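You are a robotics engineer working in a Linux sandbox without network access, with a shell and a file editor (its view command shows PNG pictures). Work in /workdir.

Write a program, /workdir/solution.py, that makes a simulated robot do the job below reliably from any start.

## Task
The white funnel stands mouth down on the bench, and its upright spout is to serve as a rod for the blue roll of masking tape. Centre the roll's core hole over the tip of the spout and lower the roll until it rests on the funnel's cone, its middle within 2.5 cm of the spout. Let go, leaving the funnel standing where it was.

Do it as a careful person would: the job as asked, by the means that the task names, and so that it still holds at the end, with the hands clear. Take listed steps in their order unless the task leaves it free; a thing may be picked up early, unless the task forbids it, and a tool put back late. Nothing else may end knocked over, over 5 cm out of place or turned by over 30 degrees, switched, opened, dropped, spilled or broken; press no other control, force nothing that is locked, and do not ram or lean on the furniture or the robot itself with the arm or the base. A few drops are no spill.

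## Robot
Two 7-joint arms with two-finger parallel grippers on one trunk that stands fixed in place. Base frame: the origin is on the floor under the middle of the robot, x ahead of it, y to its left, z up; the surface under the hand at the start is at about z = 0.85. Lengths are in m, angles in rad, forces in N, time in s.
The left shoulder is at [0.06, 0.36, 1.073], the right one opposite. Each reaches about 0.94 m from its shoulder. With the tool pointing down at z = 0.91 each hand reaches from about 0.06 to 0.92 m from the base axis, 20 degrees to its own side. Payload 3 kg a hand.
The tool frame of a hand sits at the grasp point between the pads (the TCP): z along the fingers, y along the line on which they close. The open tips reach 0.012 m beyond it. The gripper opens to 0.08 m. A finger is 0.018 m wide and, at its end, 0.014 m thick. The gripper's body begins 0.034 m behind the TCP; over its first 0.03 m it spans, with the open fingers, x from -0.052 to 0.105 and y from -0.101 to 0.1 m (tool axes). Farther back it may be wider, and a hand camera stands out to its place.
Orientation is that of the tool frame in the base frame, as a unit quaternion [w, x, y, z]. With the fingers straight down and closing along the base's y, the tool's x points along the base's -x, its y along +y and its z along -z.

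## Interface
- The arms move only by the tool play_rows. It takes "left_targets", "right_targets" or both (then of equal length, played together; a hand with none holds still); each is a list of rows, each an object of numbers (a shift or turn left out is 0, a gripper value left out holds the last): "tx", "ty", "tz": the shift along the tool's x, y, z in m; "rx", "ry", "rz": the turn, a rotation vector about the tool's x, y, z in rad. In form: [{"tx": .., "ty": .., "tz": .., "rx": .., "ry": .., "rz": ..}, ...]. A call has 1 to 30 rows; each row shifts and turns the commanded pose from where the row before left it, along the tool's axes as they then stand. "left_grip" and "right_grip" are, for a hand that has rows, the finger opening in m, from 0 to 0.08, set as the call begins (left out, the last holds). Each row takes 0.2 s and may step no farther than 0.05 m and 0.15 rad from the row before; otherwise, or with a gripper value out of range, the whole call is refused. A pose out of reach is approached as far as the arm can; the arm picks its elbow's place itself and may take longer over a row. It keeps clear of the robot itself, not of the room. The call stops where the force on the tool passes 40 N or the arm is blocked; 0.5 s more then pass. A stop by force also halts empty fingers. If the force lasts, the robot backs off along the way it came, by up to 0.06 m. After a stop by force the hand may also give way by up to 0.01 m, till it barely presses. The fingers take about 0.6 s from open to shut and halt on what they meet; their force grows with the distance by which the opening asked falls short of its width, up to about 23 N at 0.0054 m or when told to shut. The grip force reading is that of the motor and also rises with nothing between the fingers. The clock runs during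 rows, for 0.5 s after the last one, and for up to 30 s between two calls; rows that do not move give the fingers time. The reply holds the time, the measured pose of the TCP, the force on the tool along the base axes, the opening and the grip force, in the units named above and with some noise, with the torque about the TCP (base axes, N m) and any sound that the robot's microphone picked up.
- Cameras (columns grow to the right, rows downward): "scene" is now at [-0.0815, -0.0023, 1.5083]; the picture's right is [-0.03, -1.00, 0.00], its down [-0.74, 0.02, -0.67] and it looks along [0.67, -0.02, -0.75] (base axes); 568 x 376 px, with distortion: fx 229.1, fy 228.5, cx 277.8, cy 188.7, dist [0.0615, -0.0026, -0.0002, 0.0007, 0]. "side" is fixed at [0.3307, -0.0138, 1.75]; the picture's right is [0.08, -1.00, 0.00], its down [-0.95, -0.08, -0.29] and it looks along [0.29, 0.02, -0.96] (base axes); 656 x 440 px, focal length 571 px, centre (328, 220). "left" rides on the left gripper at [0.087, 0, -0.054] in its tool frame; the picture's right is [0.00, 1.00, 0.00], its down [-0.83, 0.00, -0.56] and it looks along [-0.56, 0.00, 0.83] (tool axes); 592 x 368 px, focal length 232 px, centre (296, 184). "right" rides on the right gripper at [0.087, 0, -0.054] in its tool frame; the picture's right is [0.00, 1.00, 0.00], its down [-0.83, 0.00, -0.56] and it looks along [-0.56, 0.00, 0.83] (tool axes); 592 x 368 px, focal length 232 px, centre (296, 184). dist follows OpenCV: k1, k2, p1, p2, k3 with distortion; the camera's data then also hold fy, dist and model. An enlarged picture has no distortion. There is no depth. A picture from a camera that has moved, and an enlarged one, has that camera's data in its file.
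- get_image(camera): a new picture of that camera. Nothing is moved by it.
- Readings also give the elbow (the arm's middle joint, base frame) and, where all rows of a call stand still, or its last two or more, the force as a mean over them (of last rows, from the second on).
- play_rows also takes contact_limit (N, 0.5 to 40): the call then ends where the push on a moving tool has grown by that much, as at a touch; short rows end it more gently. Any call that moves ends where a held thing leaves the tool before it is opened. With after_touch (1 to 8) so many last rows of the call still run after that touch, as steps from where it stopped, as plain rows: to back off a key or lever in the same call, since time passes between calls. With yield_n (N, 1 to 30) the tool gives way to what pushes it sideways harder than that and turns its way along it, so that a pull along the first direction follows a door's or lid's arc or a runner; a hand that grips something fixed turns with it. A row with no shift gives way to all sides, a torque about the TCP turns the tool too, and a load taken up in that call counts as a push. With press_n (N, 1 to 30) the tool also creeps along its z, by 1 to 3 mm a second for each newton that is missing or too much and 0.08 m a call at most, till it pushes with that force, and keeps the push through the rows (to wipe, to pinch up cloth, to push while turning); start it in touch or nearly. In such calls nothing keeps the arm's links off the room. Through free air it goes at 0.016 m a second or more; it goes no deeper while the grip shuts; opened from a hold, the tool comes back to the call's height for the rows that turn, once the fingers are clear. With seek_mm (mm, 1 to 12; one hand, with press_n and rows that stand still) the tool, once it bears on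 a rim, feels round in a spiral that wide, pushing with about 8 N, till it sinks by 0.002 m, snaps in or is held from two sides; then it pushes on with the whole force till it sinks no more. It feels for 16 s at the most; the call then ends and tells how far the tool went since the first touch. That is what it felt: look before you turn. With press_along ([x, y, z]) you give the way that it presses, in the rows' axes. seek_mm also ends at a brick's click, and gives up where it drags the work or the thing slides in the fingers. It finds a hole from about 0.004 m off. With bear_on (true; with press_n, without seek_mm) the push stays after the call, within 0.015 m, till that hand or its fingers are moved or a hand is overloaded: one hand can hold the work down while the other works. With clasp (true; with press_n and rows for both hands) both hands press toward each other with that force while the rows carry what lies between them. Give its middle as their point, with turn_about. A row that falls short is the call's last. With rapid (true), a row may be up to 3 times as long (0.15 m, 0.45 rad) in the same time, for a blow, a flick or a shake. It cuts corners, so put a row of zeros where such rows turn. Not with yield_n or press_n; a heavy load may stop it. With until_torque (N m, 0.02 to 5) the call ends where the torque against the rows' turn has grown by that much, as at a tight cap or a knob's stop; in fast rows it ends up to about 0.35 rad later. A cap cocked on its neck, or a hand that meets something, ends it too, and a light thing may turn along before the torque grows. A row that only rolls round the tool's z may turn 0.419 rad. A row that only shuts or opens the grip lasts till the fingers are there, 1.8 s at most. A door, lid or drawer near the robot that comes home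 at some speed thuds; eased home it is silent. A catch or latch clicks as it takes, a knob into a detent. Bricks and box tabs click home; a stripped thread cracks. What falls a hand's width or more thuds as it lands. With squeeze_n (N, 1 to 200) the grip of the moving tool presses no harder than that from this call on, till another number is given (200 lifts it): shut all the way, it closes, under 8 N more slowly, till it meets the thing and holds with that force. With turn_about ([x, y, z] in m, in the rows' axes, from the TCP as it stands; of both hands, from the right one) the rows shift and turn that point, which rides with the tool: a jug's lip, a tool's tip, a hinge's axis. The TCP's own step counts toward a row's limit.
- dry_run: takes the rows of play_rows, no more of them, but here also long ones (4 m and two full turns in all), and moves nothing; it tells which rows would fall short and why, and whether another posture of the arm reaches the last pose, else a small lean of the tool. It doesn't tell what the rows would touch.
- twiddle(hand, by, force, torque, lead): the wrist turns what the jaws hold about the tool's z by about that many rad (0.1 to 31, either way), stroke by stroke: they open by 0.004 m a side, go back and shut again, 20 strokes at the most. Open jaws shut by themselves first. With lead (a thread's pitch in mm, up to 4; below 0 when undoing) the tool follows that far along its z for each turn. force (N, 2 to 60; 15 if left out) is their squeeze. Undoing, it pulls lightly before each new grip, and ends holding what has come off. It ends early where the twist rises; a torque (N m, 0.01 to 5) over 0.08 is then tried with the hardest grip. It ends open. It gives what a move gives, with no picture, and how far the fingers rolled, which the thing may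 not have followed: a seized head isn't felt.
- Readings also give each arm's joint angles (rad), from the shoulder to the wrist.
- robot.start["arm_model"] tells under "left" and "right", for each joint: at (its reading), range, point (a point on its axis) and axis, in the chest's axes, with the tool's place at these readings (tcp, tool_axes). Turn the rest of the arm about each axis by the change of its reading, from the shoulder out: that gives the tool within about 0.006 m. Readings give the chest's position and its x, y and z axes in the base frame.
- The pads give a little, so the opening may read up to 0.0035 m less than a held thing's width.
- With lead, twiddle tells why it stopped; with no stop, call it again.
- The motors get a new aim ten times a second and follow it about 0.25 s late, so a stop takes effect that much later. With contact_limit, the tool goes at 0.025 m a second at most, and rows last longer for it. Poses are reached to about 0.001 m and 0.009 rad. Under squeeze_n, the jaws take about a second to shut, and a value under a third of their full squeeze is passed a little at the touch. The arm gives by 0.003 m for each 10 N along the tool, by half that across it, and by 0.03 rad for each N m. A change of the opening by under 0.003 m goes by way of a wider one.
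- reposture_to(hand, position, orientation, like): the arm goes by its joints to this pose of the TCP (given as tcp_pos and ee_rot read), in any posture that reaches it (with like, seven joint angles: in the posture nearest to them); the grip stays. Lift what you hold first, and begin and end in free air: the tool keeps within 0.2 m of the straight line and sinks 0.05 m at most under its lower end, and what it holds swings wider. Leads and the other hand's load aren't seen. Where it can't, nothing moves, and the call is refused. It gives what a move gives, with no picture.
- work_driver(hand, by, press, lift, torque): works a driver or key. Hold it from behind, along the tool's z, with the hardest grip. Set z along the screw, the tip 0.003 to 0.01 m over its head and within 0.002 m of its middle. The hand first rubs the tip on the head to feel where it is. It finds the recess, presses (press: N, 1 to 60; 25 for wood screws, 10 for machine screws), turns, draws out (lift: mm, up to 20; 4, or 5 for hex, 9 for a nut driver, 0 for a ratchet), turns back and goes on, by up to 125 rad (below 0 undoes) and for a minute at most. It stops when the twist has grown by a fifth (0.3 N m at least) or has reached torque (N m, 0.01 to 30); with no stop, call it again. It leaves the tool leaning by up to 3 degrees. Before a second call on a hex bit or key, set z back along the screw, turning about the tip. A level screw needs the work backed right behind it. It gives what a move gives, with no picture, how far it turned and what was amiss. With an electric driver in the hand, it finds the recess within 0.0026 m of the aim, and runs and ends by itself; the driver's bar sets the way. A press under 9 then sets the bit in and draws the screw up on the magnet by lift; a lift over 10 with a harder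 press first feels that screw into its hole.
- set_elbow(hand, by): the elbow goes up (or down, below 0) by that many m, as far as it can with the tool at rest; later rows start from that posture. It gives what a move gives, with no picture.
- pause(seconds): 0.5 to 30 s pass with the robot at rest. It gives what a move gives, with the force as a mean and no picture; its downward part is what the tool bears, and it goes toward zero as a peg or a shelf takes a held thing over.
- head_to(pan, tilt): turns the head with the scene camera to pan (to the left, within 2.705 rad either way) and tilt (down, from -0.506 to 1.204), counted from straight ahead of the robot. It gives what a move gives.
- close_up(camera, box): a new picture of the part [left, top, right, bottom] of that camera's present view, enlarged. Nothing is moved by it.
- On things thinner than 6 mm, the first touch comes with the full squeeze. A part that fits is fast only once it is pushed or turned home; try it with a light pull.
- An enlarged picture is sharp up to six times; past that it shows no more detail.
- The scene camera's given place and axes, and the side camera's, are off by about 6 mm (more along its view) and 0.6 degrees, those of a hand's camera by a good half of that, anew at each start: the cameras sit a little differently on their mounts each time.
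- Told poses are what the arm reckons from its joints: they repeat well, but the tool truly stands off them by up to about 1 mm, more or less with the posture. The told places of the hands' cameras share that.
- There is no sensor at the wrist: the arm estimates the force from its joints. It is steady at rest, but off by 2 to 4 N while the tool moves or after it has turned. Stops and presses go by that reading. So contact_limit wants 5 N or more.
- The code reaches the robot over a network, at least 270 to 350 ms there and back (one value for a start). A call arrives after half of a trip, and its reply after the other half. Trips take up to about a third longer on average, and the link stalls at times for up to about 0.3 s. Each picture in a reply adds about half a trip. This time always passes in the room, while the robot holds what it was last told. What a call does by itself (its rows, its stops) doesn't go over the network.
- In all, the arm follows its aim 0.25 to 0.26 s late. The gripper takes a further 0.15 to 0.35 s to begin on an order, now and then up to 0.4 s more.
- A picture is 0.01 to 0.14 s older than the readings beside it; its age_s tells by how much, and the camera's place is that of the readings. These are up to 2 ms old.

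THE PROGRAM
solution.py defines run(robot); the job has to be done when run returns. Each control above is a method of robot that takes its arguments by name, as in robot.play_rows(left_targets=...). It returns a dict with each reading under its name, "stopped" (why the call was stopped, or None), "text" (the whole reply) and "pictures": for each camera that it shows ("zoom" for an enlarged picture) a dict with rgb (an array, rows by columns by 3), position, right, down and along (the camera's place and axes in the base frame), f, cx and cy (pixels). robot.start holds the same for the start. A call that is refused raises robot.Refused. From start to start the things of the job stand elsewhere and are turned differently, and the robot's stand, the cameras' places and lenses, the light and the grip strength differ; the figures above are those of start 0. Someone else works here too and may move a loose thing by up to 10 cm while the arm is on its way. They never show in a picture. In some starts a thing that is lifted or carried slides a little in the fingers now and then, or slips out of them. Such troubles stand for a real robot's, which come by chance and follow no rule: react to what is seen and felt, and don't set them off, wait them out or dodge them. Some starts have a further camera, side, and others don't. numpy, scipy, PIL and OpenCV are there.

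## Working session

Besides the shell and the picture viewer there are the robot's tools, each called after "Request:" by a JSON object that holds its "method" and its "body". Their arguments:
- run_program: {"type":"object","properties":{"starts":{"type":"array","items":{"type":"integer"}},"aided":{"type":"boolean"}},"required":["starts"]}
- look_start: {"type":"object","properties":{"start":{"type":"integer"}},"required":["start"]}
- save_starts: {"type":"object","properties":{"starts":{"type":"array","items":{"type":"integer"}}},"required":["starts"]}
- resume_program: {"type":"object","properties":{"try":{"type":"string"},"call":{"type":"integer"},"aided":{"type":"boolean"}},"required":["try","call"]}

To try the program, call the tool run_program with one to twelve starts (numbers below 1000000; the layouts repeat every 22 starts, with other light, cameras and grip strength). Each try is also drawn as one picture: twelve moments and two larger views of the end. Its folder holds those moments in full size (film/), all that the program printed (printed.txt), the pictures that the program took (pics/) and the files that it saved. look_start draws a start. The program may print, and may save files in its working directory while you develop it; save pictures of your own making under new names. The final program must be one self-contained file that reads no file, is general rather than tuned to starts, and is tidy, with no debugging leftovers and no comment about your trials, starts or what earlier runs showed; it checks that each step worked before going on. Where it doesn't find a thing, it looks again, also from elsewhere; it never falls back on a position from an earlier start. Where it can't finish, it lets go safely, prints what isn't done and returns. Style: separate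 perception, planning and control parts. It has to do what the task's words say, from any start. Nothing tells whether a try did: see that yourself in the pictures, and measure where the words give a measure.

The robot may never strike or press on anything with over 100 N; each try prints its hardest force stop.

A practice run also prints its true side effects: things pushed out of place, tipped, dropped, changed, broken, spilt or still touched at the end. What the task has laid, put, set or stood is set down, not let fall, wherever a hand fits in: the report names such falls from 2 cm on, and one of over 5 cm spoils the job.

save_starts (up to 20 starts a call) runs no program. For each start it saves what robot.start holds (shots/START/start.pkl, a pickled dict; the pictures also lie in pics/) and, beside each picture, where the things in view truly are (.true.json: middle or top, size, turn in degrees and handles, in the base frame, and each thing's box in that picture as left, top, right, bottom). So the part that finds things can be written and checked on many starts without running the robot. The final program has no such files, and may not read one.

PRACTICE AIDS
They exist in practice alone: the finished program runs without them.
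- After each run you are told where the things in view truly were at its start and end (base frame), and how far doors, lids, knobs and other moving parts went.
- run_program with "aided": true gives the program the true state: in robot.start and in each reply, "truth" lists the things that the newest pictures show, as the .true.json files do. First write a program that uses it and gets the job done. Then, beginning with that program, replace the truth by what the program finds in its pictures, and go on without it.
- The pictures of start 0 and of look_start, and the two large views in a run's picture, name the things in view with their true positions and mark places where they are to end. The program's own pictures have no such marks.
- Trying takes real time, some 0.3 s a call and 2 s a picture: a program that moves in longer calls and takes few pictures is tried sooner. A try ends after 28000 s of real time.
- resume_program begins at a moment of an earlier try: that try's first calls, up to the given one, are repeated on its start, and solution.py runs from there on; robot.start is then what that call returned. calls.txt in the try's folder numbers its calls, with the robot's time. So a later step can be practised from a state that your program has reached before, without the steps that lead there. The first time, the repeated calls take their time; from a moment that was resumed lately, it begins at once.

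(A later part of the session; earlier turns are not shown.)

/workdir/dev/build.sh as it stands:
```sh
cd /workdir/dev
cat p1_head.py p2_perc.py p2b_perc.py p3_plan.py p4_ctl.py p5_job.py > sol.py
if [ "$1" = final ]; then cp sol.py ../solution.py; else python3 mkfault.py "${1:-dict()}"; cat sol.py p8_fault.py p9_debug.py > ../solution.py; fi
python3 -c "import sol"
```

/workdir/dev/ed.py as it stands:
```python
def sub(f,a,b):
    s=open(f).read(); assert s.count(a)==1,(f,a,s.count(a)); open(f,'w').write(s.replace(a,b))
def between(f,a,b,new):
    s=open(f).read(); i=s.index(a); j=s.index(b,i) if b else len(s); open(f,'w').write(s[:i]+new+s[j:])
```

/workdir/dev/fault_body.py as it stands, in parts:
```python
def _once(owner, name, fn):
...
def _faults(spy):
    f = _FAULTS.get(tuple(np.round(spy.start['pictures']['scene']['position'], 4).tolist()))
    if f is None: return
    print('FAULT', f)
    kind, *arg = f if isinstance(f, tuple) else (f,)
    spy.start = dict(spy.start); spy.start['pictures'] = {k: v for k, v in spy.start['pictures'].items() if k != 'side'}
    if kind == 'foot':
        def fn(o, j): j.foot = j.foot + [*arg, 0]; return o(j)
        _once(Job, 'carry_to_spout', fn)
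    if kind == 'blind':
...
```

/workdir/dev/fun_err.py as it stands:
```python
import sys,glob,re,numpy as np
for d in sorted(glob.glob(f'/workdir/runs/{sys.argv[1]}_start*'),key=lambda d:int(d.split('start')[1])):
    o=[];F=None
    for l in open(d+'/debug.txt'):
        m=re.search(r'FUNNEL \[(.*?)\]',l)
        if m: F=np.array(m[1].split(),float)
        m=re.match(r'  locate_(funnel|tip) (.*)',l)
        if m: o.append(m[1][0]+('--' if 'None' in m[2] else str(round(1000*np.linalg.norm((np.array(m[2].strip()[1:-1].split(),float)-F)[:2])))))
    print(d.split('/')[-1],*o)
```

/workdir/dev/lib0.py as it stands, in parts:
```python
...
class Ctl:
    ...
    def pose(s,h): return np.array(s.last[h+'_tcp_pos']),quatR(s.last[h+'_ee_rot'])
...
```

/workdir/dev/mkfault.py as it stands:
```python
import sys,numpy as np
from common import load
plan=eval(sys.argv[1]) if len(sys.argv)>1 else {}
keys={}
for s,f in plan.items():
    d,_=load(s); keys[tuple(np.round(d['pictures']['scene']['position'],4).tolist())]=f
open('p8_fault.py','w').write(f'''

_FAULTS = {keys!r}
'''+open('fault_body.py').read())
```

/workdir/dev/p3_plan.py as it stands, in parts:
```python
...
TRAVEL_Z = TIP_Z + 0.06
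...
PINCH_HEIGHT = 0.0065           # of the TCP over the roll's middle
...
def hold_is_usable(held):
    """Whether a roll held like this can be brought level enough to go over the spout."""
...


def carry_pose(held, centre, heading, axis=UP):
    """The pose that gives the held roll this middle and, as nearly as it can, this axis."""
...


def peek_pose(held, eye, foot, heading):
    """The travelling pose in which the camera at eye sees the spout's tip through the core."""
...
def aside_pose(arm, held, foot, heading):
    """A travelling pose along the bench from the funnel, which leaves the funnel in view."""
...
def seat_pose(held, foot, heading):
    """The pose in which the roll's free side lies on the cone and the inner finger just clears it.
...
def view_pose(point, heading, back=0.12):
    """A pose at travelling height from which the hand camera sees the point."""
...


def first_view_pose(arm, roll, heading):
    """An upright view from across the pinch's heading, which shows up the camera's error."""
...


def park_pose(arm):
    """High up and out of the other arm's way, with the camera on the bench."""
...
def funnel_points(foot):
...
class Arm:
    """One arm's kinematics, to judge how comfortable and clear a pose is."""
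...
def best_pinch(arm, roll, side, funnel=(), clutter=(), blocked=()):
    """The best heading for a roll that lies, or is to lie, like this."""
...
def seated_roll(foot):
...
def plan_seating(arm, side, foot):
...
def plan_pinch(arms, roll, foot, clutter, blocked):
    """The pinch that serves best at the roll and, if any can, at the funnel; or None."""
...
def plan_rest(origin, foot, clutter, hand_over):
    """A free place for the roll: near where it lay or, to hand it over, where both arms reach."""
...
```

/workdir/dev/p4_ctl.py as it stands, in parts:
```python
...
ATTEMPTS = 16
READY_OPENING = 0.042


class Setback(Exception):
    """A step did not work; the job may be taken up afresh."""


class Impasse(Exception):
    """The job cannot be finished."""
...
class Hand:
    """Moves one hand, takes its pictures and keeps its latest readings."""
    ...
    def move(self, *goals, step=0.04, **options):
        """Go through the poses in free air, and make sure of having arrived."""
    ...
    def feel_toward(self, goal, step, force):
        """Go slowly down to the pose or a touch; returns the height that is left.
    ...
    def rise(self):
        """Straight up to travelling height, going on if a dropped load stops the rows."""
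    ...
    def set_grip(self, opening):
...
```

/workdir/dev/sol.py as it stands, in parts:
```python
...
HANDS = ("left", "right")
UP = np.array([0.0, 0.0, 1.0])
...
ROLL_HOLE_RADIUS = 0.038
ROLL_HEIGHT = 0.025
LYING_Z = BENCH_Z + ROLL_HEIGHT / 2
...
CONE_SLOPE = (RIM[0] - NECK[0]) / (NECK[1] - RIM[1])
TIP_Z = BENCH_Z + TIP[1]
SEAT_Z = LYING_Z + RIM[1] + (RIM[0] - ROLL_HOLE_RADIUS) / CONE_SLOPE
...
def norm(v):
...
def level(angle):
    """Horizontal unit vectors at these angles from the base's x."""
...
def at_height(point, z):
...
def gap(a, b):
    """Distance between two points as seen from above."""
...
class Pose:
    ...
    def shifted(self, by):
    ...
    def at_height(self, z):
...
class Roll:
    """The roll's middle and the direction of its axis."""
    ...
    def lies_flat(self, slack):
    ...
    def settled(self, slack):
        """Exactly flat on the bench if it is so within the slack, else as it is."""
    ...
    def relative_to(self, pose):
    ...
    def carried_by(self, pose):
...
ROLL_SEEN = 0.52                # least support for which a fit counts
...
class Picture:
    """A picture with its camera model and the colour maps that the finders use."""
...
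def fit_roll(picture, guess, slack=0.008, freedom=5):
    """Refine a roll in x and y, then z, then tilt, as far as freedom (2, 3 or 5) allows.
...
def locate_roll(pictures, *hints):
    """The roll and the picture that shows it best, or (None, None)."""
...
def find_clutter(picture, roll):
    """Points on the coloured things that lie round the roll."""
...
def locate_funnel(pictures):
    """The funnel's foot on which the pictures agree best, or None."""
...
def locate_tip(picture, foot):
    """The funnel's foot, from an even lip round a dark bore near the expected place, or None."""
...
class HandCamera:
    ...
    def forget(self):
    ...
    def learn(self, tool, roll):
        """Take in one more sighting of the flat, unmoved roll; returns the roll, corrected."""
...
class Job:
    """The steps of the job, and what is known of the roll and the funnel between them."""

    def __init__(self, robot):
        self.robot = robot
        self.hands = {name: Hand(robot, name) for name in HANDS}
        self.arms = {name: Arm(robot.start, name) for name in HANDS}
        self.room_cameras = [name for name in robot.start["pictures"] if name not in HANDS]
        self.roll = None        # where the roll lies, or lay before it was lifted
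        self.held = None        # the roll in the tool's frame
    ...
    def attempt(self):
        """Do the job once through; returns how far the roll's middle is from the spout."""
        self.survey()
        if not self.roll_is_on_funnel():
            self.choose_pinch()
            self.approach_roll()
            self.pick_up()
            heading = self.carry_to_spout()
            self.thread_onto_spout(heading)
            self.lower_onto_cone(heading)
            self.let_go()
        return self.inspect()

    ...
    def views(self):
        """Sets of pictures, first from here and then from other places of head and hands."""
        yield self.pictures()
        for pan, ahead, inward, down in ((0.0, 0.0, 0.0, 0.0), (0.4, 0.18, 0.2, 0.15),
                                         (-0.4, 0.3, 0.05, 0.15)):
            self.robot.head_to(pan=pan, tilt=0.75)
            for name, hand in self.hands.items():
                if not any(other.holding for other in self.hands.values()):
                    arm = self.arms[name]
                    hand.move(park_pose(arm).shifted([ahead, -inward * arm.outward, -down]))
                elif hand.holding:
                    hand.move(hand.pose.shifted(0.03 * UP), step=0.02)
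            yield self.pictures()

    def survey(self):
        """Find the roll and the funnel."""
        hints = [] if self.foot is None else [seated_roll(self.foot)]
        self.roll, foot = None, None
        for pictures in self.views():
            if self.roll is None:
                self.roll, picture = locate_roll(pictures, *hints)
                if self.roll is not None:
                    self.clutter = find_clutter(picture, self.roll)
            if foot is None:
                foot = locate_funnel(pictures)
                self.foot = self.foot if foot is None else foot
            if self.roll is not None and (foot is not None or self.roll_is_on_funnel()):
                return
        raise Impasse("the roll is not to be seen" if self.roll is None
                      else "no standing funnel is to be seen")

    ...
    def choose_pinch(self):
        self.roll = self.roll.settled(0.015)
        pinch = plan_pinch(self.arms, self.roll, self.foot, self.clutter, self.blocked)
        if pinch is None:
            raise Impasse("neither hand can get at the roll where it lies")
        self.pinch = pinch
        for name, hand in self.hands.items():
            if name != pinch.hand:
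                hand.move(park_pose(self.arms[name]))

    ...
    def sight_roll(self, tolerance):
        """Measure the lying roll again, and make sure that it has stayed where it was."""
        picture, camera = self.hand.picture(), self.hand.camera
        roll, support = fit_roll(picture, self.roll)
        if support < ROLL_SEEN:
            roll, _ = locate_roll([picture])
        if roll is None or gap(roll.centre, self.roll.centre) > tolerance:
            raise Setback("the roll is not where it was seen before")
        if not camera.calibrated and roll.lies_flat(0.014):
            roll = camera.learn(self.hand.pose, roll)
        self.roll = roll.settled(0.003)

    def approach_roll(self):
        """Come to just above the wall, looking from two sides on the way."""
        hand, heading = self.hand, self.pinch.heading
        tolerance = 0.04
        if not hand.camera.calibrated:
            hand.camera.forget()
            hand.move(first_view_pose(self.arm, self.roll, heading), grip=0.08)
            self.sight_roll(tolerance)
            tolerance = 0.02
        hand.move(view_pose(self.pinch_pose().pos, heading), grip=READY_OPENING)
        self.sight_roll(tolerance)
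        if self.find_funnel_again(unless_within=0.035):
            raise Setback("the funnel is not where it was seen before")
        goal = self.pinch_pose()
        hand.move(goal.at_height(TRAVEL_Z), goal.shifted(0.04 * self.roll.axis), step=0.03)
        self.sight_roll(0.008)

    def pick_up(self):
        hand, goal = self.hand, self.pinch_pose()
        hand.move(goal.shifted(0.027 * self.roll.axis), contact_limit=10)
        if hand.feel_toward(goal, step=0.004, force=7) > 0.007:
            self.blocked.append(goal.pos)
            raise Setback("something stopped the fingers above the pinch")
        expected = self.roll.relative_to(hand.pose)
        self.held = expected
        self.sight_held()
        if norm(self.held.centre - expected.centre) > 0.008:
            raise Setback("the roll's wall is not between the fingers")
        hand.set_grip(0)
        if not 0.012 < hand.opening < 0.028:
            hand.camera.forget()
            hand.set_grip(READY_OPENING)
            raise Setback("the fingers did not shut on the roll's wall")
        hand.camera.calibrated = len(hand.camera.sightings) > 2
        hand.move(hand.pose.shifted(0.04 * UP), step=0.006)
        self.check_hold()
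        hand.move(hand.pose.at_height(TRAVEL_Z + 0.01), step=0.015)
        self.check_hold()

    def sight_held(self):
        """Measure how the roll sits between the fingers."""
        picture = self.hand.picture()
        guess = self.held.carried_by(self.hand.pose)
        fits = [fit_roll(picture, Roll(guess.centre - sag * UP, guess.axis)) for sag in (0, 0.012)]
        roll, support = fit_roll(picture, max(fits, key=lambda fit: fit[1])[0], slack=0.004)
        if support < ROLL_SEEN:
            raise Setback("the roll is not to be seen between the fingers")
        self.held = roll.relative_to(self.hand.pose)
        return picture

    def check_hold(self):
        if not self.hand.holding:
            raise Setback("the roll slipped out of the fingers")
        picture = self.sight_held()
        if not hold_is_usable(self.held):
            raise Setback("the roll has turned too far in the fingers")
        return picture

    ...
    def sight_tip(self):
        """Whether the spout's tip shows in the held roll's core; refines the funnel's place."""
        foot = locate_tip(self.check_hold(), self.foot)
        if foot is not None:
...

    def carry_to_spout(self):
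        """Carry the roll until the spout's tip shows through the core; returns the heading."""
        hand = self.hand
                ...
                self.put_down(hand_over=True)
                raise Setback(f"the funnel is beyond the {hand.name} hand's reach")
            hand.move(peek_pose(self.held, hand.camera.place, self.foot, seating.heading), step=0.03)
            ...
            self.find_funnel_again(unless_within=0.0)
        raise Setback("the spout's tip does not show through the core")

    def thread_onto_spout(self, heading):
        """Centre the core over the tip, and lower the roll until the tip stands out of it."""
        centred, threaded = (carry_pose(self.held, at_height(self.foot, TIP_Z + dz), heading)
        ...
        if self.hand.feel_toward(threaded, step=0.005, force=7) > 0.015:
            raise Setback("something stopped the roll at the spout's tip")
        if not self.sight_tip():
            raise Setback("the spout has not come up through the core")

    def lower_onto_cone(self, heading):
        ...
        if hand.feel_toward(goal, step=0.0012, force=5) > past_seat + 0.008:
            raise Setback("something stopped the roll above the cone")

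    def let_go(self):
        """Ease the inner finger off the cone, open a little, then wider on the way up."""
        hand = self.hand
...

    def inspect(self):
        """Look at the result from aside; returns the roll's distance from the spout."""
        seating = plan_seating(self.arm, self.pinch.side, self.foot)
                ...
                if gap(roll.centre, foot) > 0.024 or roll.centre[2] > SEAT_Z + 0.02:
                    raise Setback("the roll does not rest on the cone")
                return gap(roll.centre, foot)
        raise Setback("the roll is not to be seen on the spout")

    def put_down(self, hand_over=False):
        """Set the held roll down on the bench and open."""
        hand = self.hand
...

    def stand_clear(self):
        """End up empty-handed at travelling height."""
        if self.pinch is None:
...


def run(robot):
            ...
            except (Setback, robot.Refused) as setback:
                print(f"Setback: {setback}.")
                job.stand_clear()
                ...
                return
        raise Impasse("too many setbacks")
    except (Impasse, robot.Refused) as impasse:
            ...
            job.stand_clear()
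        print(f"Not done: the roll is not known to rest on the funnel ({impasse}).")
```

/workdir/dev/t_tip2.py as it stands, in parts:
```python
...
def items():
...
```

Request:
{"method": "run_program", "body": {"starts": [25,34,40,41,42,43,44,45,46,47,48,49], "aided": true}}

```text
start 25: the program ran to its end; ended at 74 s after 43 calls; force stops 0; side effects: none; picture: runs/014_start25/film.png
truly, at the start (base frame, m): masking tape middle [0.667, 0.162, 0.862], turned 5.0 degrees; funnel middle [0.67, -0.176, 0.912], turned 10.0 degrees; cured resin cover middle [0.83, 0.17, 0.858], turned -101.0 degrees
truly, at the end (base frame, m): masking tape middle [0.662, -0.182, 0.896], turned -30.0 degrees; funnel middle [0.672, -0.184, 0.912], turned 9.0 degrees; sanding block middle [0.845, 0.025, 0.865], turned -18.0 degrees; support scrap middle [0.925, -0.203, 0.865], turned -90.0 degrees; support scrap middle [0.925, -0.257, 0.865], turned -75.0 degrees; scrap tub middle [0.95, -0.23, 0.88], turned -90.0 degrees
truly, parts that move: top drawer unit drawer slides from 0 (shut) to 375 (open) mm: 0 at the start, 0 to 0 on the way, 0 at the end; second drawer unit drawer slides from 0 (shut) to 375 (open) mm: 0 at the start, 0 to 0 on the way, 0 at the end; third drawer unit drawer slides from 0 (shut) to 375 (open) mm: 0 at the start, 0 to 0 on the way, 0 at the end
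FAULT ('foot', -0.03, -0.08)
Done: the roll rests on the cone, 4 mm from the spout.

start 34: the program ran to its end; ended at 77 s after 43 calls; force stops 0; side effects: none; picture: runs/014_start34/film.png
truly, at the start (base frame, m): masking tape middle [0.56, 0.092, 0.862], turned 25.0 degrees; funnel middle [0.533, -0.263, 0.912], turned 60.0 degrees; cured resin cover middle [0.78, 0.17, 0.858], turned -101.0 degrees; resin bracket middle [0.795, 0.34, 0.87], turned -114.0 degrees; sanding block middle [0.795, 0.025, 0.865], turned -18.0 degrees; steel drip tray middle [0.835, 0.43, 0.86], turned -90.0 degrees
truly, at the end (base frame, m): masking tape middle [0.53, -0.276, 0.895], turned 0.0 degrees; funnel middle [0.535, -0.267, 0.912], turned 60.0 degrees
truly, parts that move: top drawer unit drawer slides from 0 (shut) to 375 (open) mm: 0 at the start, 0 to 0 on the way, 0 at the end; second drawer unit drawer slides from 0 (shut) to 375 (open) mm: 0 at the start, 0 to 0 on the way, 0 at the end
FAULT ('foot', 0.0, 0.035)
Done: the roll rests on the cone, 1 mm from the spout.

start 40: the program ran to its end; ended at 65 s after 38 calls; force stops 0; side effects: none; picture: runs/014_start40/film.png
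truly, at the start (base frame, m): masking tape middle [0.686, 0.139, 0.862], turned -139.0 degrees; funnel middle [0.748, -0.071, 0.912], turned -29.0 degrees
truly, at the end (base frame, m): masking tape middle [0.739, -0.065, 0.895], turned -149.0 degrees; funnel middle [0.747, -0.071, 0.912], turned -29.0 degrees; sanding block middle [0.845, 0.075, 0.865], turned -18.0 degrees; support scrap middle [0.925, -0.153, 0.865], turned -90.0 degrees; scrap tub middle [0.95, -0.18, 0.88], turned -90.0 degrees; sponge middle [0.97, -0.02, 0.866]; support scrap middle [0.975, -0.153, 0.865], turned -60.0 degrees; support scrap middle [0.975, -0.207, 0.865], turned -45.0 degrees; cured resin cover middle [0.83, 0.22, 0.858], turned -101.0 degrees
truly, parts that move: top drawer unit drawer slides from 0 (shut) to 375 (open) mm: 0 at the start, 0 to 0 on the way, 0 at the end; second drawer unit drawer slides from 0 (shut) to 375 (open) mm: 0 at the start, 0 to 0 on the way, 0 at the end
Done: the roll rests on the cone, 1 mm from the spout.

start 41: the program ran to its end; ended at 66 s after 38 calls; force stops 0; side effects: none; picture: runs/014_start41/film.png
truly, at the start (base frame, m): masking tape middle [0.644, -0.015, 0.862], turned -155.0 degrees; funnel middle [0.677, -0.184, 0.912], turned 159.0 degrees; cured resin cover middle [0.88, 0.22, 0.858], turned -101.0 degrees; sanding block middle [0.895, 0.075, 0.865], turned -18.0 degrees
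truly, at the end (base frame, m): masking tape middle [0.684, -0.19, 0.895], turned -170.0 degrees; funnel middle [0.677, -0.185, 0.912], turned 159.0 degrees; sanding block middle [0.895, 0.075, 0.865], turned -18.0 degrees; scrap tub middle [1.0, -0.18, 0.88], turned -90.0 degrees
truly, parts that move: top drawer unit drawer slides from 0 (shut) to 375 (open) mm: 0 at the start, 0 to 0 on the way, 0 at the end; second drawer unit drawer slides from 0 (shut) to 375 (open) mm: 0 at the start, 0 to 0 on the way, 0 at the end
Done: the roll rests on the cone, 3 mm from the spout.

start 42: the program ran to its end; ended at 66 s after 38 calls; force stops 0; side effects: none; picture: runs/014_start42/film.png
truly, at the start (base frame, m): masking tape middle [0.703, 0.078, 0.862], turned 179.0 degrees; funnel middle [0.69, -0.207, 0.912], turned 69.0 degrees; cured resin cover middle [0.83, 0.22, 0.858], turned -101.0 degrees; sanding block middle [0.845, 0.075, 0.865], turned -18.0 degrees
truly, at the end (base frame, m): masking tape middle [0.691, -0.212, 0.895], turned 159.0 degrees; funnel middle [0.695, -0.203, 0.912], turned 69.0 degrees; sanding block middle [0.845, 0.075, 0.865], turned -18.0 degrees; support scrap middle [0.925, -0.153, 0.865], turned -90.0 degrees; support scrap middle [0.925, -0.207, 0.865], turned -75.0 degrees; scrap tub middle [0.95, -0.18, 0.88], turned -90.0 degrees; support scrap middle [0.975, -0.153, 0.865], turned -60.0 degrees; sponge middle [0.97, -0.02, 0.866]; support scrap middle [0.975, -0.207, 0.865], turned -45.0 degrees
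truly, parts that move: top drawer unit drawer slides from 0 (shut) to 375 (open) mm: 0 at the start, 0 to 0 on the way, 0 at the end; second drawer unit drawer slides from 0 (shut) to 375 (open) mm: 0 at the start, 0 to 0 on the way, 0 at the end
Done: the roll rests on the cone, 0 mm from the spout.

start 43: the program ran to its end; ended at 64 s after 38 calls; force stops 0; side effects: none; picture: runs/014_start43/film.png
truly, at the start (base frame, m): masking tape middle [0.612, 0.436, 0.862], turned -68.0 degrees; funnel middle [0.65, 0.003, 0.912], turned -165.0 degrees; resin bracket middle [0.895, 0.44, 0.87], turned -114.0 degrees
truly, at the end (base frame, m): masking tape middle [0.658, 0.01, 0.897], turned -122.0 degrees; funnel middle [0.649, 0.011, 0.912], turned -166.0 degrees; sanding block middle [0.895, 0.125, 0.865], turned -18.0 degrees
truly, parts that move: top drawer unit drawer slides from 0 (shut) to 375 (open) mm: 0 at the start, 0 to 0 on the way, 0 at the end; second drawer unit drawer slides from 0 (shut) to 375 (open) mm: 0 at the start, 0 to 0 on the way, 0 at the end
Done: the roll rests on the cone, 3 mm from the spout.

start 44: the program ran to its end; ended at 68 s after 38 calls; force stops 0; side effects: none; picture: runs/014_start44/film.png
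truly, at the start (base frame, m): masking tape middle [0.567, 0.114, 0.862], turned -123.0 degrees; funnel middle [0.697, -0.101, 0.912], turned 8.0 degrees; cured resin cover middle [0.78, 0.27, 0.858], turned -101.0 degrees; support scrap middle [0.875, -0.157, 0.865], turned -75.0 degrees; sanding block middle [0.795, 0.125, 0.865], turned -18.0 degrees; scrap tub middle [0.9, -0.13, 0.88], turned -90.0 degrees; support scrap middle [0.875, -0.103, 0.865], turned -90.0 degrees; microfibre cloth middle [0.852, -0.382, 0.853], its own corners [[0.732, -0.259, 0.853], [0.727, -0.493, 0.854], [0.964, -0.5, 0.853], [0.969, -0.266, 0.853]], 100% lying open; support scrap middle [0.925, -0.157, 0.865], turned -45.0 degrees; support scrap middle [0.925, -0.103, 0.865], turned -60.0 degrees; resin bracket middle [0.795, 0.44, 0.87], turned -114.0 degrees
truly, at the end (base frame, m): masking tape middle [0.685, -0.104, 0.897], turned -156.0 degrees; funnel middle [0.695, -0.103, 0.912], turned 8.0 degrees; sanding block middle [0.795, 0.125, 0.865], turned -18.0 degrees; support scrap middle [0.875, -0.103, 0.865], turned -90.0 degrees; support scrap middle [0.875, -0.157, 0.865], turned -75.0 degrees; scrap tub middle [0.9, -0.13, 0.88], turned -90.0 degrees; sponge middle [0.92, 0.03, 0.866]; support scrap middle [0.925, -0.103, 0.865], turned -60.0 degrees; cured resin cover middle [0.78, 0.27, 0.858], turned -101.0 degrees; support scrap middle [0.925, -0.157, 0.865], turned -45.0 degrees
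truly, parts that move: top drawer unit drawer slides from 0 (shut) to 375 (open) mm: 0 at the start, 0 to 0 on the way, 0 at the end; second drawer unit drawer slides from 0 (shut) to 375 (open) mm: 0 at the start, 0 to 0 on the way, 0 at the end
Done: the roll rests on the cone, 1 mm from the spout.

start 45: the program ran to its end; ended at 68 s after 38 calls; force stops 0; side effects: none; picture: runs/014_start45/film.png
truly, at the start (base frame, m): masking tape middle [0.632, 0.137, 0.862], turned 128.0 degrees; funnel middle [0.849, -0.167, 0.912], turned -78.0 degrees; cured resin cover middle [0.88, 0.22, 0.858], turned -101.0 degrees; resin bracket middle [0.895, 0.39, 0.87], turned -114.0 degrees; sanding block middle [0.895, 0.075, 0.865], turned -18.0 degrees
truly, at the end (base frame, m): masking tape middle [0.849, -0.154, 0.896], turned 113.0 degrees; funnel middle [0.852, -0.164, 0.912], turned -78.0 degrees; sanding block middle [0.895, 0.075, 0.865], turned -18.0 degrees; support scrap middle [0.975, -0.153, 0.865], turned -90.0 degrees; support scrap middle [0.975, -0.207, 0.865], turned -75.0 degrees; scrap tub middle [1.0, -0.18, 0.88], turned -90.0 degrees; sponge middle [1.02, -0.02, 0.866]; support scrap middle [1.025, -0.153, 0.865], turned -60.0 degrees; support scrap middle [1.025, -0.207, 0.865], turned -45.0 degrees; cured resin cover middle [0.88, 0.22, 0.858], turned -101.0 degrees; microfibre cloth middle [0.952, -0.432, 0.853], its own corners [[0.832, -0.309, 0.853], [0.827, -0.543, 0.854], [1.064, -0.55, 0.853], [1.069, -0.316, 0.853]], 100% lying open; glue stick cap middle [1.17, -0.01, 0.933], turned -90.0 degrees
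truly, parts that move: top drawer unit drawer slides from 0 (shut) to 375 (open) mm: 0 at the start, 0 to 0 on the way, 0 at the end; second drawer unit drawer slides from 0 (shut) to 375 (open) mm: 0 at the start, 0 to 0 on the way, 0 at the end
Done: the roll rests on the cone, 1 mm from the spout.

start 46: the program ran to its end; ended at 66 s after 38 calls; force stops 0; side effects: none; picture: runs/014_start46/film.png
truly, at the start (base frame, m): masking tape middle [0.562, 0.217, 0.862], turned 43.0 degrees; funnel middle [0.628, -0.08, 0.912], turned -102.0 degrees; cured resin cover middle [0.83, 0.22, 0.858], turned -101.0 degrees; resin bracket middle [0.845, 0.39, 0.87], turned -114.0 degrees; sanding block middle [0.845, 0.075, 0.865], turned -18.0 degrees
truly, at the end (base frame, m): masking tape middle [0.632, -0.067, 0.895], turned 18.0 degrees; funnel middle [0.63, -0.077, 0.912], turned -102.0 degrees; sanding block middle [0.845, 0.075, 0.865], turned -18.0 degrees; cured resin cover middle [0.83, 0.22, 0.858], turned -101.0 degrees
truly, parts that move: top drawer unit drawer slides from 0 (shut) to 375 (open) mm: 0 at the start, 0 to 0 on the way, 0 at the end; second drawer unit drawer slides from 0 (shut) to 375 (open) mm: 0 at the start, 0 to 0 on the way, 0 at the end
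Done: the roll rests on the cone, 0 mm from the spout.

start 47: the program ran to its end; ended at 66 s after 38 calls; force stops 0; side effects: none; picture: runs/014_start47/film.png
truly, at the start (base frame, m): masking tape middle [0.667, 0.162, 0.862], turned 5.0 degrees; funnel middle [0.67, -0.176, 0.912], turned 10.0 degrees; resin bracket middle [0.845, 0.34, 0.87], turned -114.0 degrees; cured resin cover middle [0.83, 0.17, 0.858], turned -101.0 degrees; support scrap middle [0.925, -0.257, 0.865], turned -75.0 degrees; support scrap middle [0.925, -0.203, 0.865], turned -90.0 degrees; steel drip tray middle [0.885, 0.43, 0.86], turned -90.0 degrees; resin gear middle [0.845, 0.52, 0.867], turned -90.0 degrees; scrap tub middle [0.95, -0.23, 0.88], turned -90.0 degrees; resin knob middle [0.925, 0.43, 0.871], turned -78.0 degrees; microfibre cloth middle [0.902, -0.482, 0.853], its own corners [[0.782, -0.359, 0.853], [0.777, -0.593, 0.854], [1.014, -0.6, 0.853], [1.019, -0.366, 0.853]], 100% lying open; support scrap middle [0.975, -0.257, 0.865], turned -45.0 degrees; support scrap middle [0.975, -0.203, 0.865], turned -60.0 degrees
truly, at the end (base frame, m): masking tape middle [0.661, -0.176, 0.897], turned -32.0 degrees; funnel middle [0.669, -0.176, 0.912], turned 10.0 degrees; sanding block middle [0.845, 0.025, 0.865], turned -18.0 degrees; support scrap middle [0.925, -0.203, 0.865], turned -90.0 degrees; support scrap middle [0.925, -0.257, 0.865], turned -75.0 degrees; scrap tub middle [0.95, -0.23, 0.88], turned -90.0 degrees
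truly, parts that move: top drawer unit drawer slides from 0 (shut) to 375 (open) mm: 0 at the start, 0 to 0 on the way, 0 at the end; second drawer unit drawer slides from 0 (shut) to 375 (open) mm: 0 at the start, 0 to 0 on the way, 0 at the end; third drawer unit drawer slides from 0 (shut) to 375 (open) mm: 0 at the start, 0 to 0 on the way, 0 at the end
Done: the roll rests on the cone, 3 mm from the spout.

start 48: the program ran to its end; ended at 68 s after 38 calls; force stops 0; side effects: none; picture: runs/014_start48/film.png
truly, at the start (base frame, m): masking tape middle [0.593, 0.149, 0.862], turned -135.0 degrees; funnel middle [0.709, -0.138, 0.912], turned -159.0 degrees
truly, at the end (base frame, m): masking tape middle [0.717, -0.137, 0.895], turned -160.0 degrees; funnel middle [0.708, -0.14, 0.912], turned -160.0 degrees; sanding block middle [0.845, 0.075, 0.865], turned -18.0 degrees; scrap tub middle [0.95, -0.18, 0.88], turned -90.0 degrees; sponge middle [0.97, -0.02, 0.866]; cured resin cover middle [0.83, 0.22, 0.858], turned -101.0 degrees; support scrap middle [0.975, -0.153, 0.865], turned -60.0 degrees; support scrap middle [0.975, -0.207, 0.865], turned -45.0 degrees
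truly, parts that move: top drawer unit drawer slides from 0 (shut) to 375 (open) mm: 0 at the start, 0 to 0 on the way, 0 at the end; second drawer unit drawer slides from 0 (shut) to 375 (open) mm: 0 at the start, 0 to 0 on the way, 0 at the end
Done: the roll rests on the cone, 1 mm from the spout.

start 49: the program ran to its end; ended at 65 s after 38 calls; force stops 0; side effects: none; picture: runs/014_start49/film.png
truly, at the start (base frame, m): masking tape middle [0.664, 0.071, 0.862], turned -74.0 degrees; funnel middle [0.649, -0.088, 0.912], turned -4.0 degrees; cured resin cover middle [0.83, 0.17, 0.858], turned -101.0 degrees; resin bracket middle [0.845, 0.34, 0.87], turned -114.0 degrees; steel drip tray middle [0.885, 0.43, 0.86], turned -90.0 degrees; sanding block middle [0.845, 0.025, 0.865], turned -18.0 degrees; resin knob middle [0.925, 0.43, 0.871], turned -78.0 degrees; resin gear middle [0.845, 0.52, 0.867], turned -90.0 degrees
truly, at the end (base frame, m): masking tape middle [0.639, -0.088, 0.896], turned -91.0 degrees; funnel middle [0.645, -0.091, 0.912], turned -5.0 degrees; sanding block middle [0.845, 0.025, 0.865], turned -18.0 degrees; cured resin cover middle [0.83, 0.17, 0.858], turned -101.0 degrees
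truly, parts that move: top drawer unit drawer slides from 0 (shut) to 375 (open) mm: 0 at the start, 0 to 0 on the way, 0 at the end; second drawer unit drawer slides from 0 (shut) to 375 (open) mm: 0 at the start, 0 to 0 on the way, 0 at the end
Done: the roll rests on the cone, 4 mm from the spout.
```

```bash
cd /workdir/dev; python3 res.py 014; python3 fun_err.py 014; du -sh ../runs; df -h /workdir | tail -1
```

```text
014_start25 shift [0, 1, 2, 8, 8, 8, 8, 8, 8] z [923, 907, 907, 896, 896] tilt 6 off 4 touch False setbacks 0
014_start34 shift [0, 1, 3, 4, 4, 4, 4, 4, 4] z [924, 906, 907, 895, 895] tilt 0 off 0 touch False setbacks 0
014_start40 shift [0, 0, 2, 1, 1, 1, 1, 1, 1] z [923, 906, 907, 895, 895] tilt 1 off 1 touch False setbacks 0
014_start41 shift [0, 0, 0, 0, 0, 1, 1, 1, 1] z [921, 904, 907, 895, 895] tilt 4 off 3 touch True setbacks 0
014_start42 shift [0, 1, 2, 6, 6, 6, 6, 6, 6] z [922, 906, 908, 895, 895] tilt 0 off 1 touch True setbacks 0
014_start43 shift [0, 1, 2, 8, 8, 8, 8, 8, 8] z [922, 907, 907, 897, 897] tilt 4 off 3 touch False setbacks 0
014_start44 shift [0, 1, 2, 3, 3, 3, 3, 3, 3] z [923, 907, 907, 897, 897] tilt 0 off 0 touch False setbacks 0
014_start45 shift [0, 0, 2, 4, 4, 4, 4, 4, 4] z [922, 905, 905, 896, 896] tilt 0 off 1 touch False setbacks 0
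014_start46 shift [0, 1, 1, 4, 4, 4, 4, 4, 4] z [921, 906, 908, 895, 895] tilt 0 off 0 touch True setbacks 0
014_start47 shift [0, 1, 2, 1, 1, 1, 1, 1, 1] z [923, 907, 907, 897, 897] tilt 4 off 2 touch False setbacks 0
014_start48 shift [0, 1, 1, 2, 2, 2, 2, 2, 2] z [923, 906, 908, 895, 895] tilt 1 off 1 touch False setbacks 0
014_start49 shift [0, 2, 3, 5, 5, 5, 5, 5, 5] z [922, 906, 907, 896, 896] tilt 6 off 5 touch False setbacks 0
014_start25 f3 f3 t-- f3 t1 t1 t2
014_start34 f3 f5 t-- f5 t1 t1 t2
014_start40 f5 f1 t1 t0 t1
014_start41 f5 f2 t1 t1 t0
014_start42 f3 f1 t1 t0 t0
014_start43 f2 f8 t2 t1 t1
014_start44 f6 f1 t1 t1 t1
014_start45 f2 f8 t2 t2 t1
014_start46 f2 f1 t1 t2 t1
014_start47 f2 f4 t1 t1 t2
014_start48 f1 f1 t1 t1 t1
014_start49 f7 f3 t2 t2 t2
1.6G	../runs
/dev/vda        252G  3.2G   78G   4% /
```

```bash
cd /workdir/dev && cp p*.py bak/ && cat > p5_job.py <<'E'
class Job:
    """The steps of the job, and what is known of the roll and the funnel between them."""

    def __init__(self, robot):
        self.robot = robot
        self.hands = {name: Hand(robot, name) for name in HANDS}
        self.arms = {name: Arm(robot.start, name) for name in HANDS}
        self.room_cameras = [name for name in robot.start["pictures"] if name not in HANDS]
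        self.roll = None        # where the roll lies, or lay before it was lifted
        self.held = None        # the roll in the tool's frame
        self.foot = None        # the middle of the funnel's mouth
        self.pinch = None
        self.clutter = ()
        self.blocked = []       # places where the fingers could not get down
        self.lowered = False    # whether the roll was let go on the cone

    @property
    def hand(self):
        return self.hands[self.pinch.hand]

    @property
    def arm(self):
        return self.arms[self.pinch.hand]

    def attempt(self):
        """Do the job once through; returns how far the roll's middle is from the spout."""
        self.survey()
        if not self.roll_is_on_funnel():
            self.choose_pinch()
            self.approach_roll()
            self.pick_up()
            heading = self.carry_to_spout()
            self.thread_onto_spout(heading)
            self.lower_onto_cone(heading)
            self.let_go()
        return self.inspect()

    def pictures(self):
        return ([hand.picture() for hand in self.hands.values()]
                + [Picture(self.robot.get_image(camera=name)["pictures"][name])
                   for name in self.room_cameras])

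    def views(self):
        """Sets of pictures, first from here and then from other places of head and hands."""
        yield self.pictures()
        for pan, ahead, inward, down in SEARCH_VIEWS:
            self.robot.head_to(pan=pan, tilt=0.75)
            for name, arm in self.arms.items():
                self.hands[name].move(park_pose(arm).shifted([ahead, -inward * arm.outward, -down]))
            yield self.pictures()

    def survey(self):
        """Find the roll and the funnel."""
        hints = [] if self.foot is None else [seated_roll(self.foot)]
        self.roll, foot = None, None
        for pictures in self.views():
            if self.roll is None:
                self.roll, picture = locate_roll(pictures, *hints)
                if self.roll is not None:
                    self.clutter = find_clutter(picture, self.roll)
            if foot is None:
                foot = locate_funnel(pictures)
                self.foot = self.foot if foot is None else foot
            if self.roll is not None and (foot is not None or self.roll_is_on_funnel()):
                return
        raise Impasse("the roll is not to be seen" if self.roll is None
                      else "no standing funnel is to be seen")

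    def roll_is_on_funnel(self):
        return self.held is not None and gap(self.roll.centre, self.foot) < ROLL_HOLE_RADIUS

    def sight_roll(self, tolerance):
        """Measure the lying roll again, and make sure that it has stayed where it was."""
        picture, camera = self.hand.picture(), self.hand.camera
        roll, support = fit_roll(picture, self.roll)
        if support < ROLL_SEEN:
            roll, _ = locate_roll([picture])
        if roll is None or gap(roll.centre, self.roll.centre) > tolerance:
            raise Setback("the roll is not where it was seen before")
        if not camera.calibrated and roll.lies_flat(0.014):
            roll = camera.learn(self.hand.pose, roll)
        self.roll = roll.settled(0.003)

    def sight_funnel(self, tolerance):
        """Look with all cameras; returns whether the funnel stands elsewhere than was thought."""
        foot = locate_funnel(self.pictures())
        elsewhere = foot is not None and tolerance < gap(foot, self.foot) < 0.2
        if elsewhere:
            self.foot = foot
        return elsewhere

    def sight_held(self):
        """Measure how the roll sits between the fingers; returns the picture."""
        picture = self.hand.picture()
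        guess = self.held.carried_by(self.hand.pose)
        fits = [fit_roll(picture, Roll(guess.centre - sag * UP, guess.axis)) for sag in (0, 0.012)]
        roll, support = fit_roll(picture, max(fits, key=lambda fit: fit[1])[0], slack=0.004)
        if support < ROLL_SEEN:
            raise Setback("the roll is not to be seen between the fingers")
        self.held = roll.relative_to(self.hand.pose)
        return picture

    def check_hold(self):
        """Make sure that the roll is still held well; returns the picture."""
        if not self.hand.holding:
            raise Setback("the roll slipped out of the fingers")
        picture = self.sight_held()
        if not hold_is_usable(self.held):
            raise Setback("the roll has turned too far in the fingers")
        return picture

    def sight_tip(self):
        """Whether the spout's tip shows in the held roll's core; refines the funnel's place."""
        foot = locate_tip(self.check_hold(), self.foot)
        if foot is not None:
            self.foot = foot
        return foot is not None

    def choose_pinch(self):
        """Settle which hand takes the roll and how, and park the other one."""
        self.roll = self.roll.settled(0.015)
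        pinch = plan_pinch(self.arms, self.roll, self.foot, self.clutter, self.blocked)
        if pinch is None:
            raise Impasse("neither hand can get at the roll where it lies")
        self.pinch, self.lowered = pinch, False
        for name, hand in self.hands.items():
            if name != pinch.hand:
                hand.move(park_pose(self.arms[name]))

    def pinch_pose(self):
        return pinch_pose(self.roll, self.pinch.heading, self.pinch.side)

    def approach_roll(self):
        """Come to just above the wall, looking from two sides on the way."""
        hand, heading = self.hand, self.pinch.heading
        tolerance = 0.04
        if not hand.camera.calibrated:
            hand.camera.forget()
            hand.move(first_view_pose(self.arm, self.roll, heading), grip=FULL_OPENING)
            self.sight_roll(tolerance)
            tolerance = 0.02
        hand.move(view_pose(self.pinch_pose().pos, heading), grip=READY_OPENING)
        self.sight_roll(tolerance)
        if self.sight_funnel(0.035):
            raise Setback("the funnel is not where it was seen before")
        goal = self.pinch_pose()
        hand.move(goal.at_height(TRAVEL_Z), goal.shifted(0.04 * self.roll.axis), step=0.03)
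        self.sight_roll(0.008)

    def pick_up(self):
        """Straddle the wall, pinch it and lift the roll higher than the spout."""
        hand, goal = self.hand, self.pinch_pose()
        hand.move(goal.shifted(0.027 * self.roll.axis), contact_limit=10)
        if hand.feel_toward(goal, step=0.004, force=7) > 0.007:
            self.blocked.append(goal.pos)
            raise Setback("something stopped the fingers above the pinch")
        self.held = expected = self.roll.relative_to(hand.pose)
        self.sight_held()
        if norm(self.held.centre - expected.centre) > 0.008:
            raise Setback("the roll's wall is not between the fingers")
        hand.set_grip(0)
        if not 0.012 < hand.opening < 0.028:
            hand.camera.forget()
            hand.set_grip(READY_OPENING)
            raise Setback("the fingers did not shut on the roll's wall")
        hand.camera.calibrated = len(hand.camera.sightings) > 2
        hand.move(hand.pose.shifted(0.04 * UP), step=0.006)
        self.check_hold()
        hand.move(hand.pose.at_height(TRAVEL_Z + 0.01), step=0.015)
        self.check_hold()

    def carry_to_spout(self):
        """Carry the roll until the spout's tip shows through the core; returns the heading."""
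        hand = self.hand
        for _ in range(3):
            seating = plan_seating(self.arm, self.pinch.side, self.foot)
            if not np.isfinite(seating.cost):
                self.put_down(hand_over=True)
                raise Setback(f"the funnel is beyond the {hand.name} hand's reach")
            heading = seating.heading
            hand.move(peek_pose(self.held, hand.camera.place, self.foot, heading), step=0.03)
            if self.sight_tip():
                return heading
            hand.move(aside_pose(self.arm, self.held, self.foot, heading), step=0.03)
            self.check_hold()
            self.sight_funnel(0.0)
        raise Setback("the spout's tip does not show through the core")

    def thread_onto_spout(self, heading):
        """Centre the core over the tip, and lower the roll until the tip stands out of it."""
        centred, threaded = (carry_pose(self.held, at_height(self.foot, TIP_Z + dz), heading)
                             for dz in (1.5 * ROLL_HEIGHT, -ROLL_HEIGHT))
        self.hand.move(centred, step=0.015)
        if self.hand.feel_toward(threaded, step=0.005, force=7) > 0.015:
            raise Setback("something stopped the roll at the spout's tip")
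        if not self.sight_tip():
            raise Setback("the spout has not come up through the core")

    def lower_onto_cone(self, heading):
        """Go on down until the roll bears on the cone."""
        hand, past_seat = self.hand, 0.003
        hand.move(seat_pose(self.held, self.foot, heading).shifted(0.015 * UP), step=0.006)
        self.check_hold()
        goal = seat_pose(self.held, self.foot, heading).shifted(-past_seat * UP)
        if hand.feel_toward(goal, step=0.0012, force=5) > past_seat + 0.008:
            raise Setback("something stopped the roll above the cone")
        self.lowered = True

    def let_go(self):
        """Ease the inner finger off the cone, open a little, then wider on the way up."""
        hand = self.hand
        up_the_cone = UP - CONE_SLOPE * self.pinch.side * hand.pose.rot[:, 1]
        hand.move(hand.pose.shifted(0.002 * up_the_cone))
        hand.set_grip(max(hand.opening, 0.017) + 0.004)
        hand.move(hand.pose.shifted(0.008 * UP), step=0.003)
        hand.move(hand.pose.shifted(0.03 * UP), step=0.006, grip=hand.opening + 0.006)
        hand.rise()

    def inspect(self):
        """Look at the result from aside; returns the roll's distance from the spout."""
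        seating = plan_seating(self.arm, self.pinch.side, self.foot)
        for back in (0.12, 0.09, 0.16):
            self.hand.move(view_pose(self.foot, seating.heading, back), grip=FULL_OPENING)
            picture = self.hand.picture()
            roll, _ = locate_roll([picture], seated_roll(self.foot))
            foot = locate_tip(picture, self.foot)
            if roll is not None and foot is not None:
                if gap(roll.centre, foot) > MOST_OFFSET or roll.centre[2] > SEAT_Z + 0.02:
                    raise Setback("the roll does not rest on the cone")
                return gap(roll.centre, foot)
        raise Setback("the roll is not to be seen on the spout")

    def put_down(self, hand_over=False):
        """Set the held roll down on the bench and open."""
        hand = self.hand
        rest = Roll(plan_rest(self.roll.centre, self.foot, self.clutter, hand_over), UP)
        pinch = best_pinch(self.arm, rest, self.pinch.side, funnel_points(self.foot), self.clutter)
        heading = pinch.heading if np.isfinite(pinch.cost) else self.pinch.heading
        goal = pinch_pose(rest, heading, self.pinch.side)
        if gap(hand.pose.pos, goal.pos) > 0.02:
            hand.rise()
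            hand.move(goal.at_height(TRAVEL_Z + 0.02), step=0.03)
        hand.feel_toward(goal, step=0.005, force=8)
        hand.set_grip(READY_OPENING)

    def stand_clear(self):
        """End up empty-handed at travelling height."""
        if self.pinch is None:
            return
        hand = self.hand
        for _ in range(2):
            if hand.holding:
                with suppress(Setback):
                    self.put_down()
        if hand.holding:
            hand.feel_toward(hand.pose.at_height(LYING_Z + PINCH_HEIGHT), step=0.005, force=6)
            hand.set_grip(READY_OPENING)
        hand.rise()
        hand.set_grip(FULL_OPENING)

    def see_through(self):
        """Attempt the job until it is done; returns the roll's distance from the spout."""
        for _ in range(ATTEMPTS):
            try:
                return self.attempt()
            except (Setback, self.robot.Refused) as setback:
                print(f"Setback: {setback}.")
                self.stand_clear()
        raise Impasse("too many setbacks")


def run(robot):
    job = Job(robot)
    try:
        offset = job.see_through()
    except (Impasse, robot.Refused) as impasse:
        with suppress(Impasse, robot.Refused):
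            job.stand_clear()
        print(f"Not done: the roll is not known to rest on the funnel ({impasse}).")
        return
    outcome = "Done:" if job.lowered else "Not lowered as asked, but fallen into place:"
    print(f"{outcome} the roll rests on the cone, {1000 * offset:.0f} mm from the spout.")
E
python3 - <<'E'
from ed import *
sub('p4_ctl.py','''READY_OPENING = 0.042
''','''READY_OPENING = 0.042
FULL_OPENING = 0.08
MOST_OFFSET = 0.024             # of the seated roll's middle from the spout

# Where to look from next: the head's pan, and the hands' shift ahead, inward and down.
SEARCH_VIEWS = ((0.0, 0.0, 0.0, 0.0), (0.4, 0.18, 0.2, 0.15), (-0.4, 0.3, 0.05, 0.15))
''')
E
cat >> fault_body.py <<'E'
    if kind == 'lean':
        def fn(o, j):
            c = j.foot + arg[0] * level(np.radians(arg[1]))
            p = best_pinch(j.arm, Roll(at_height(c, arg[2]), UP), j.pinch.side, funnel_points(j.foot))
            print('lean cost', p.cost)
            if not np.isfinite(p.cost): return o(j)
            j.hand.move(carry_pose(j.held, at_height(c, TRAVEL_Z), p.heading), carry_pose(j.held, at_height(c, arg[2]), p.heading), step=0.02); j.hand.set_grip(0.035); j.hand.rise(); raise Setback('forced lean')
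        _once(Job, 'carry_to_spout', fn)
    if kind == 'putat':
        def fn(o, j):
            c = np.array(arg)
            p = best_pinch(j.arm, Roll(c, UP), j.pinch.side, funnel_points(j.foot))
            print('put cost', p.cost)
            if not np.isfinite(p.cost): return o(j)
            j.hand.move(carry_pose(j.held, at_height(c, TRAVEL_Z), p.heading), carry_pose(j.held, c, p.heading), step=0.02); j.hand.set_grip(0.045); j.hand.rise(); raise Setback('forced put')
        _once(Job, 'carry_to_spout', fn)
E
sh build.sh "{20:('putat',0.775,0.085,0.903),0:('putat',0.735,0.135,0.903),14:('putat',0.77,0.17,0.89),6:('putat',0.76,-0.3,0.875),13:('putat',0.83,0.04,0.903),2:('lean',0.088,90,0.897),3:('lean',0.095,120,0.889),4:('lean',0.1,160,0.882),16:('lean',0.085,60,0.902),17:('lean',0.115,90,0.865),10:('putat',0.45,0.2,0.865),21:('putat',0.6,0.6,0.865)}"
```

```text
(no output)
```

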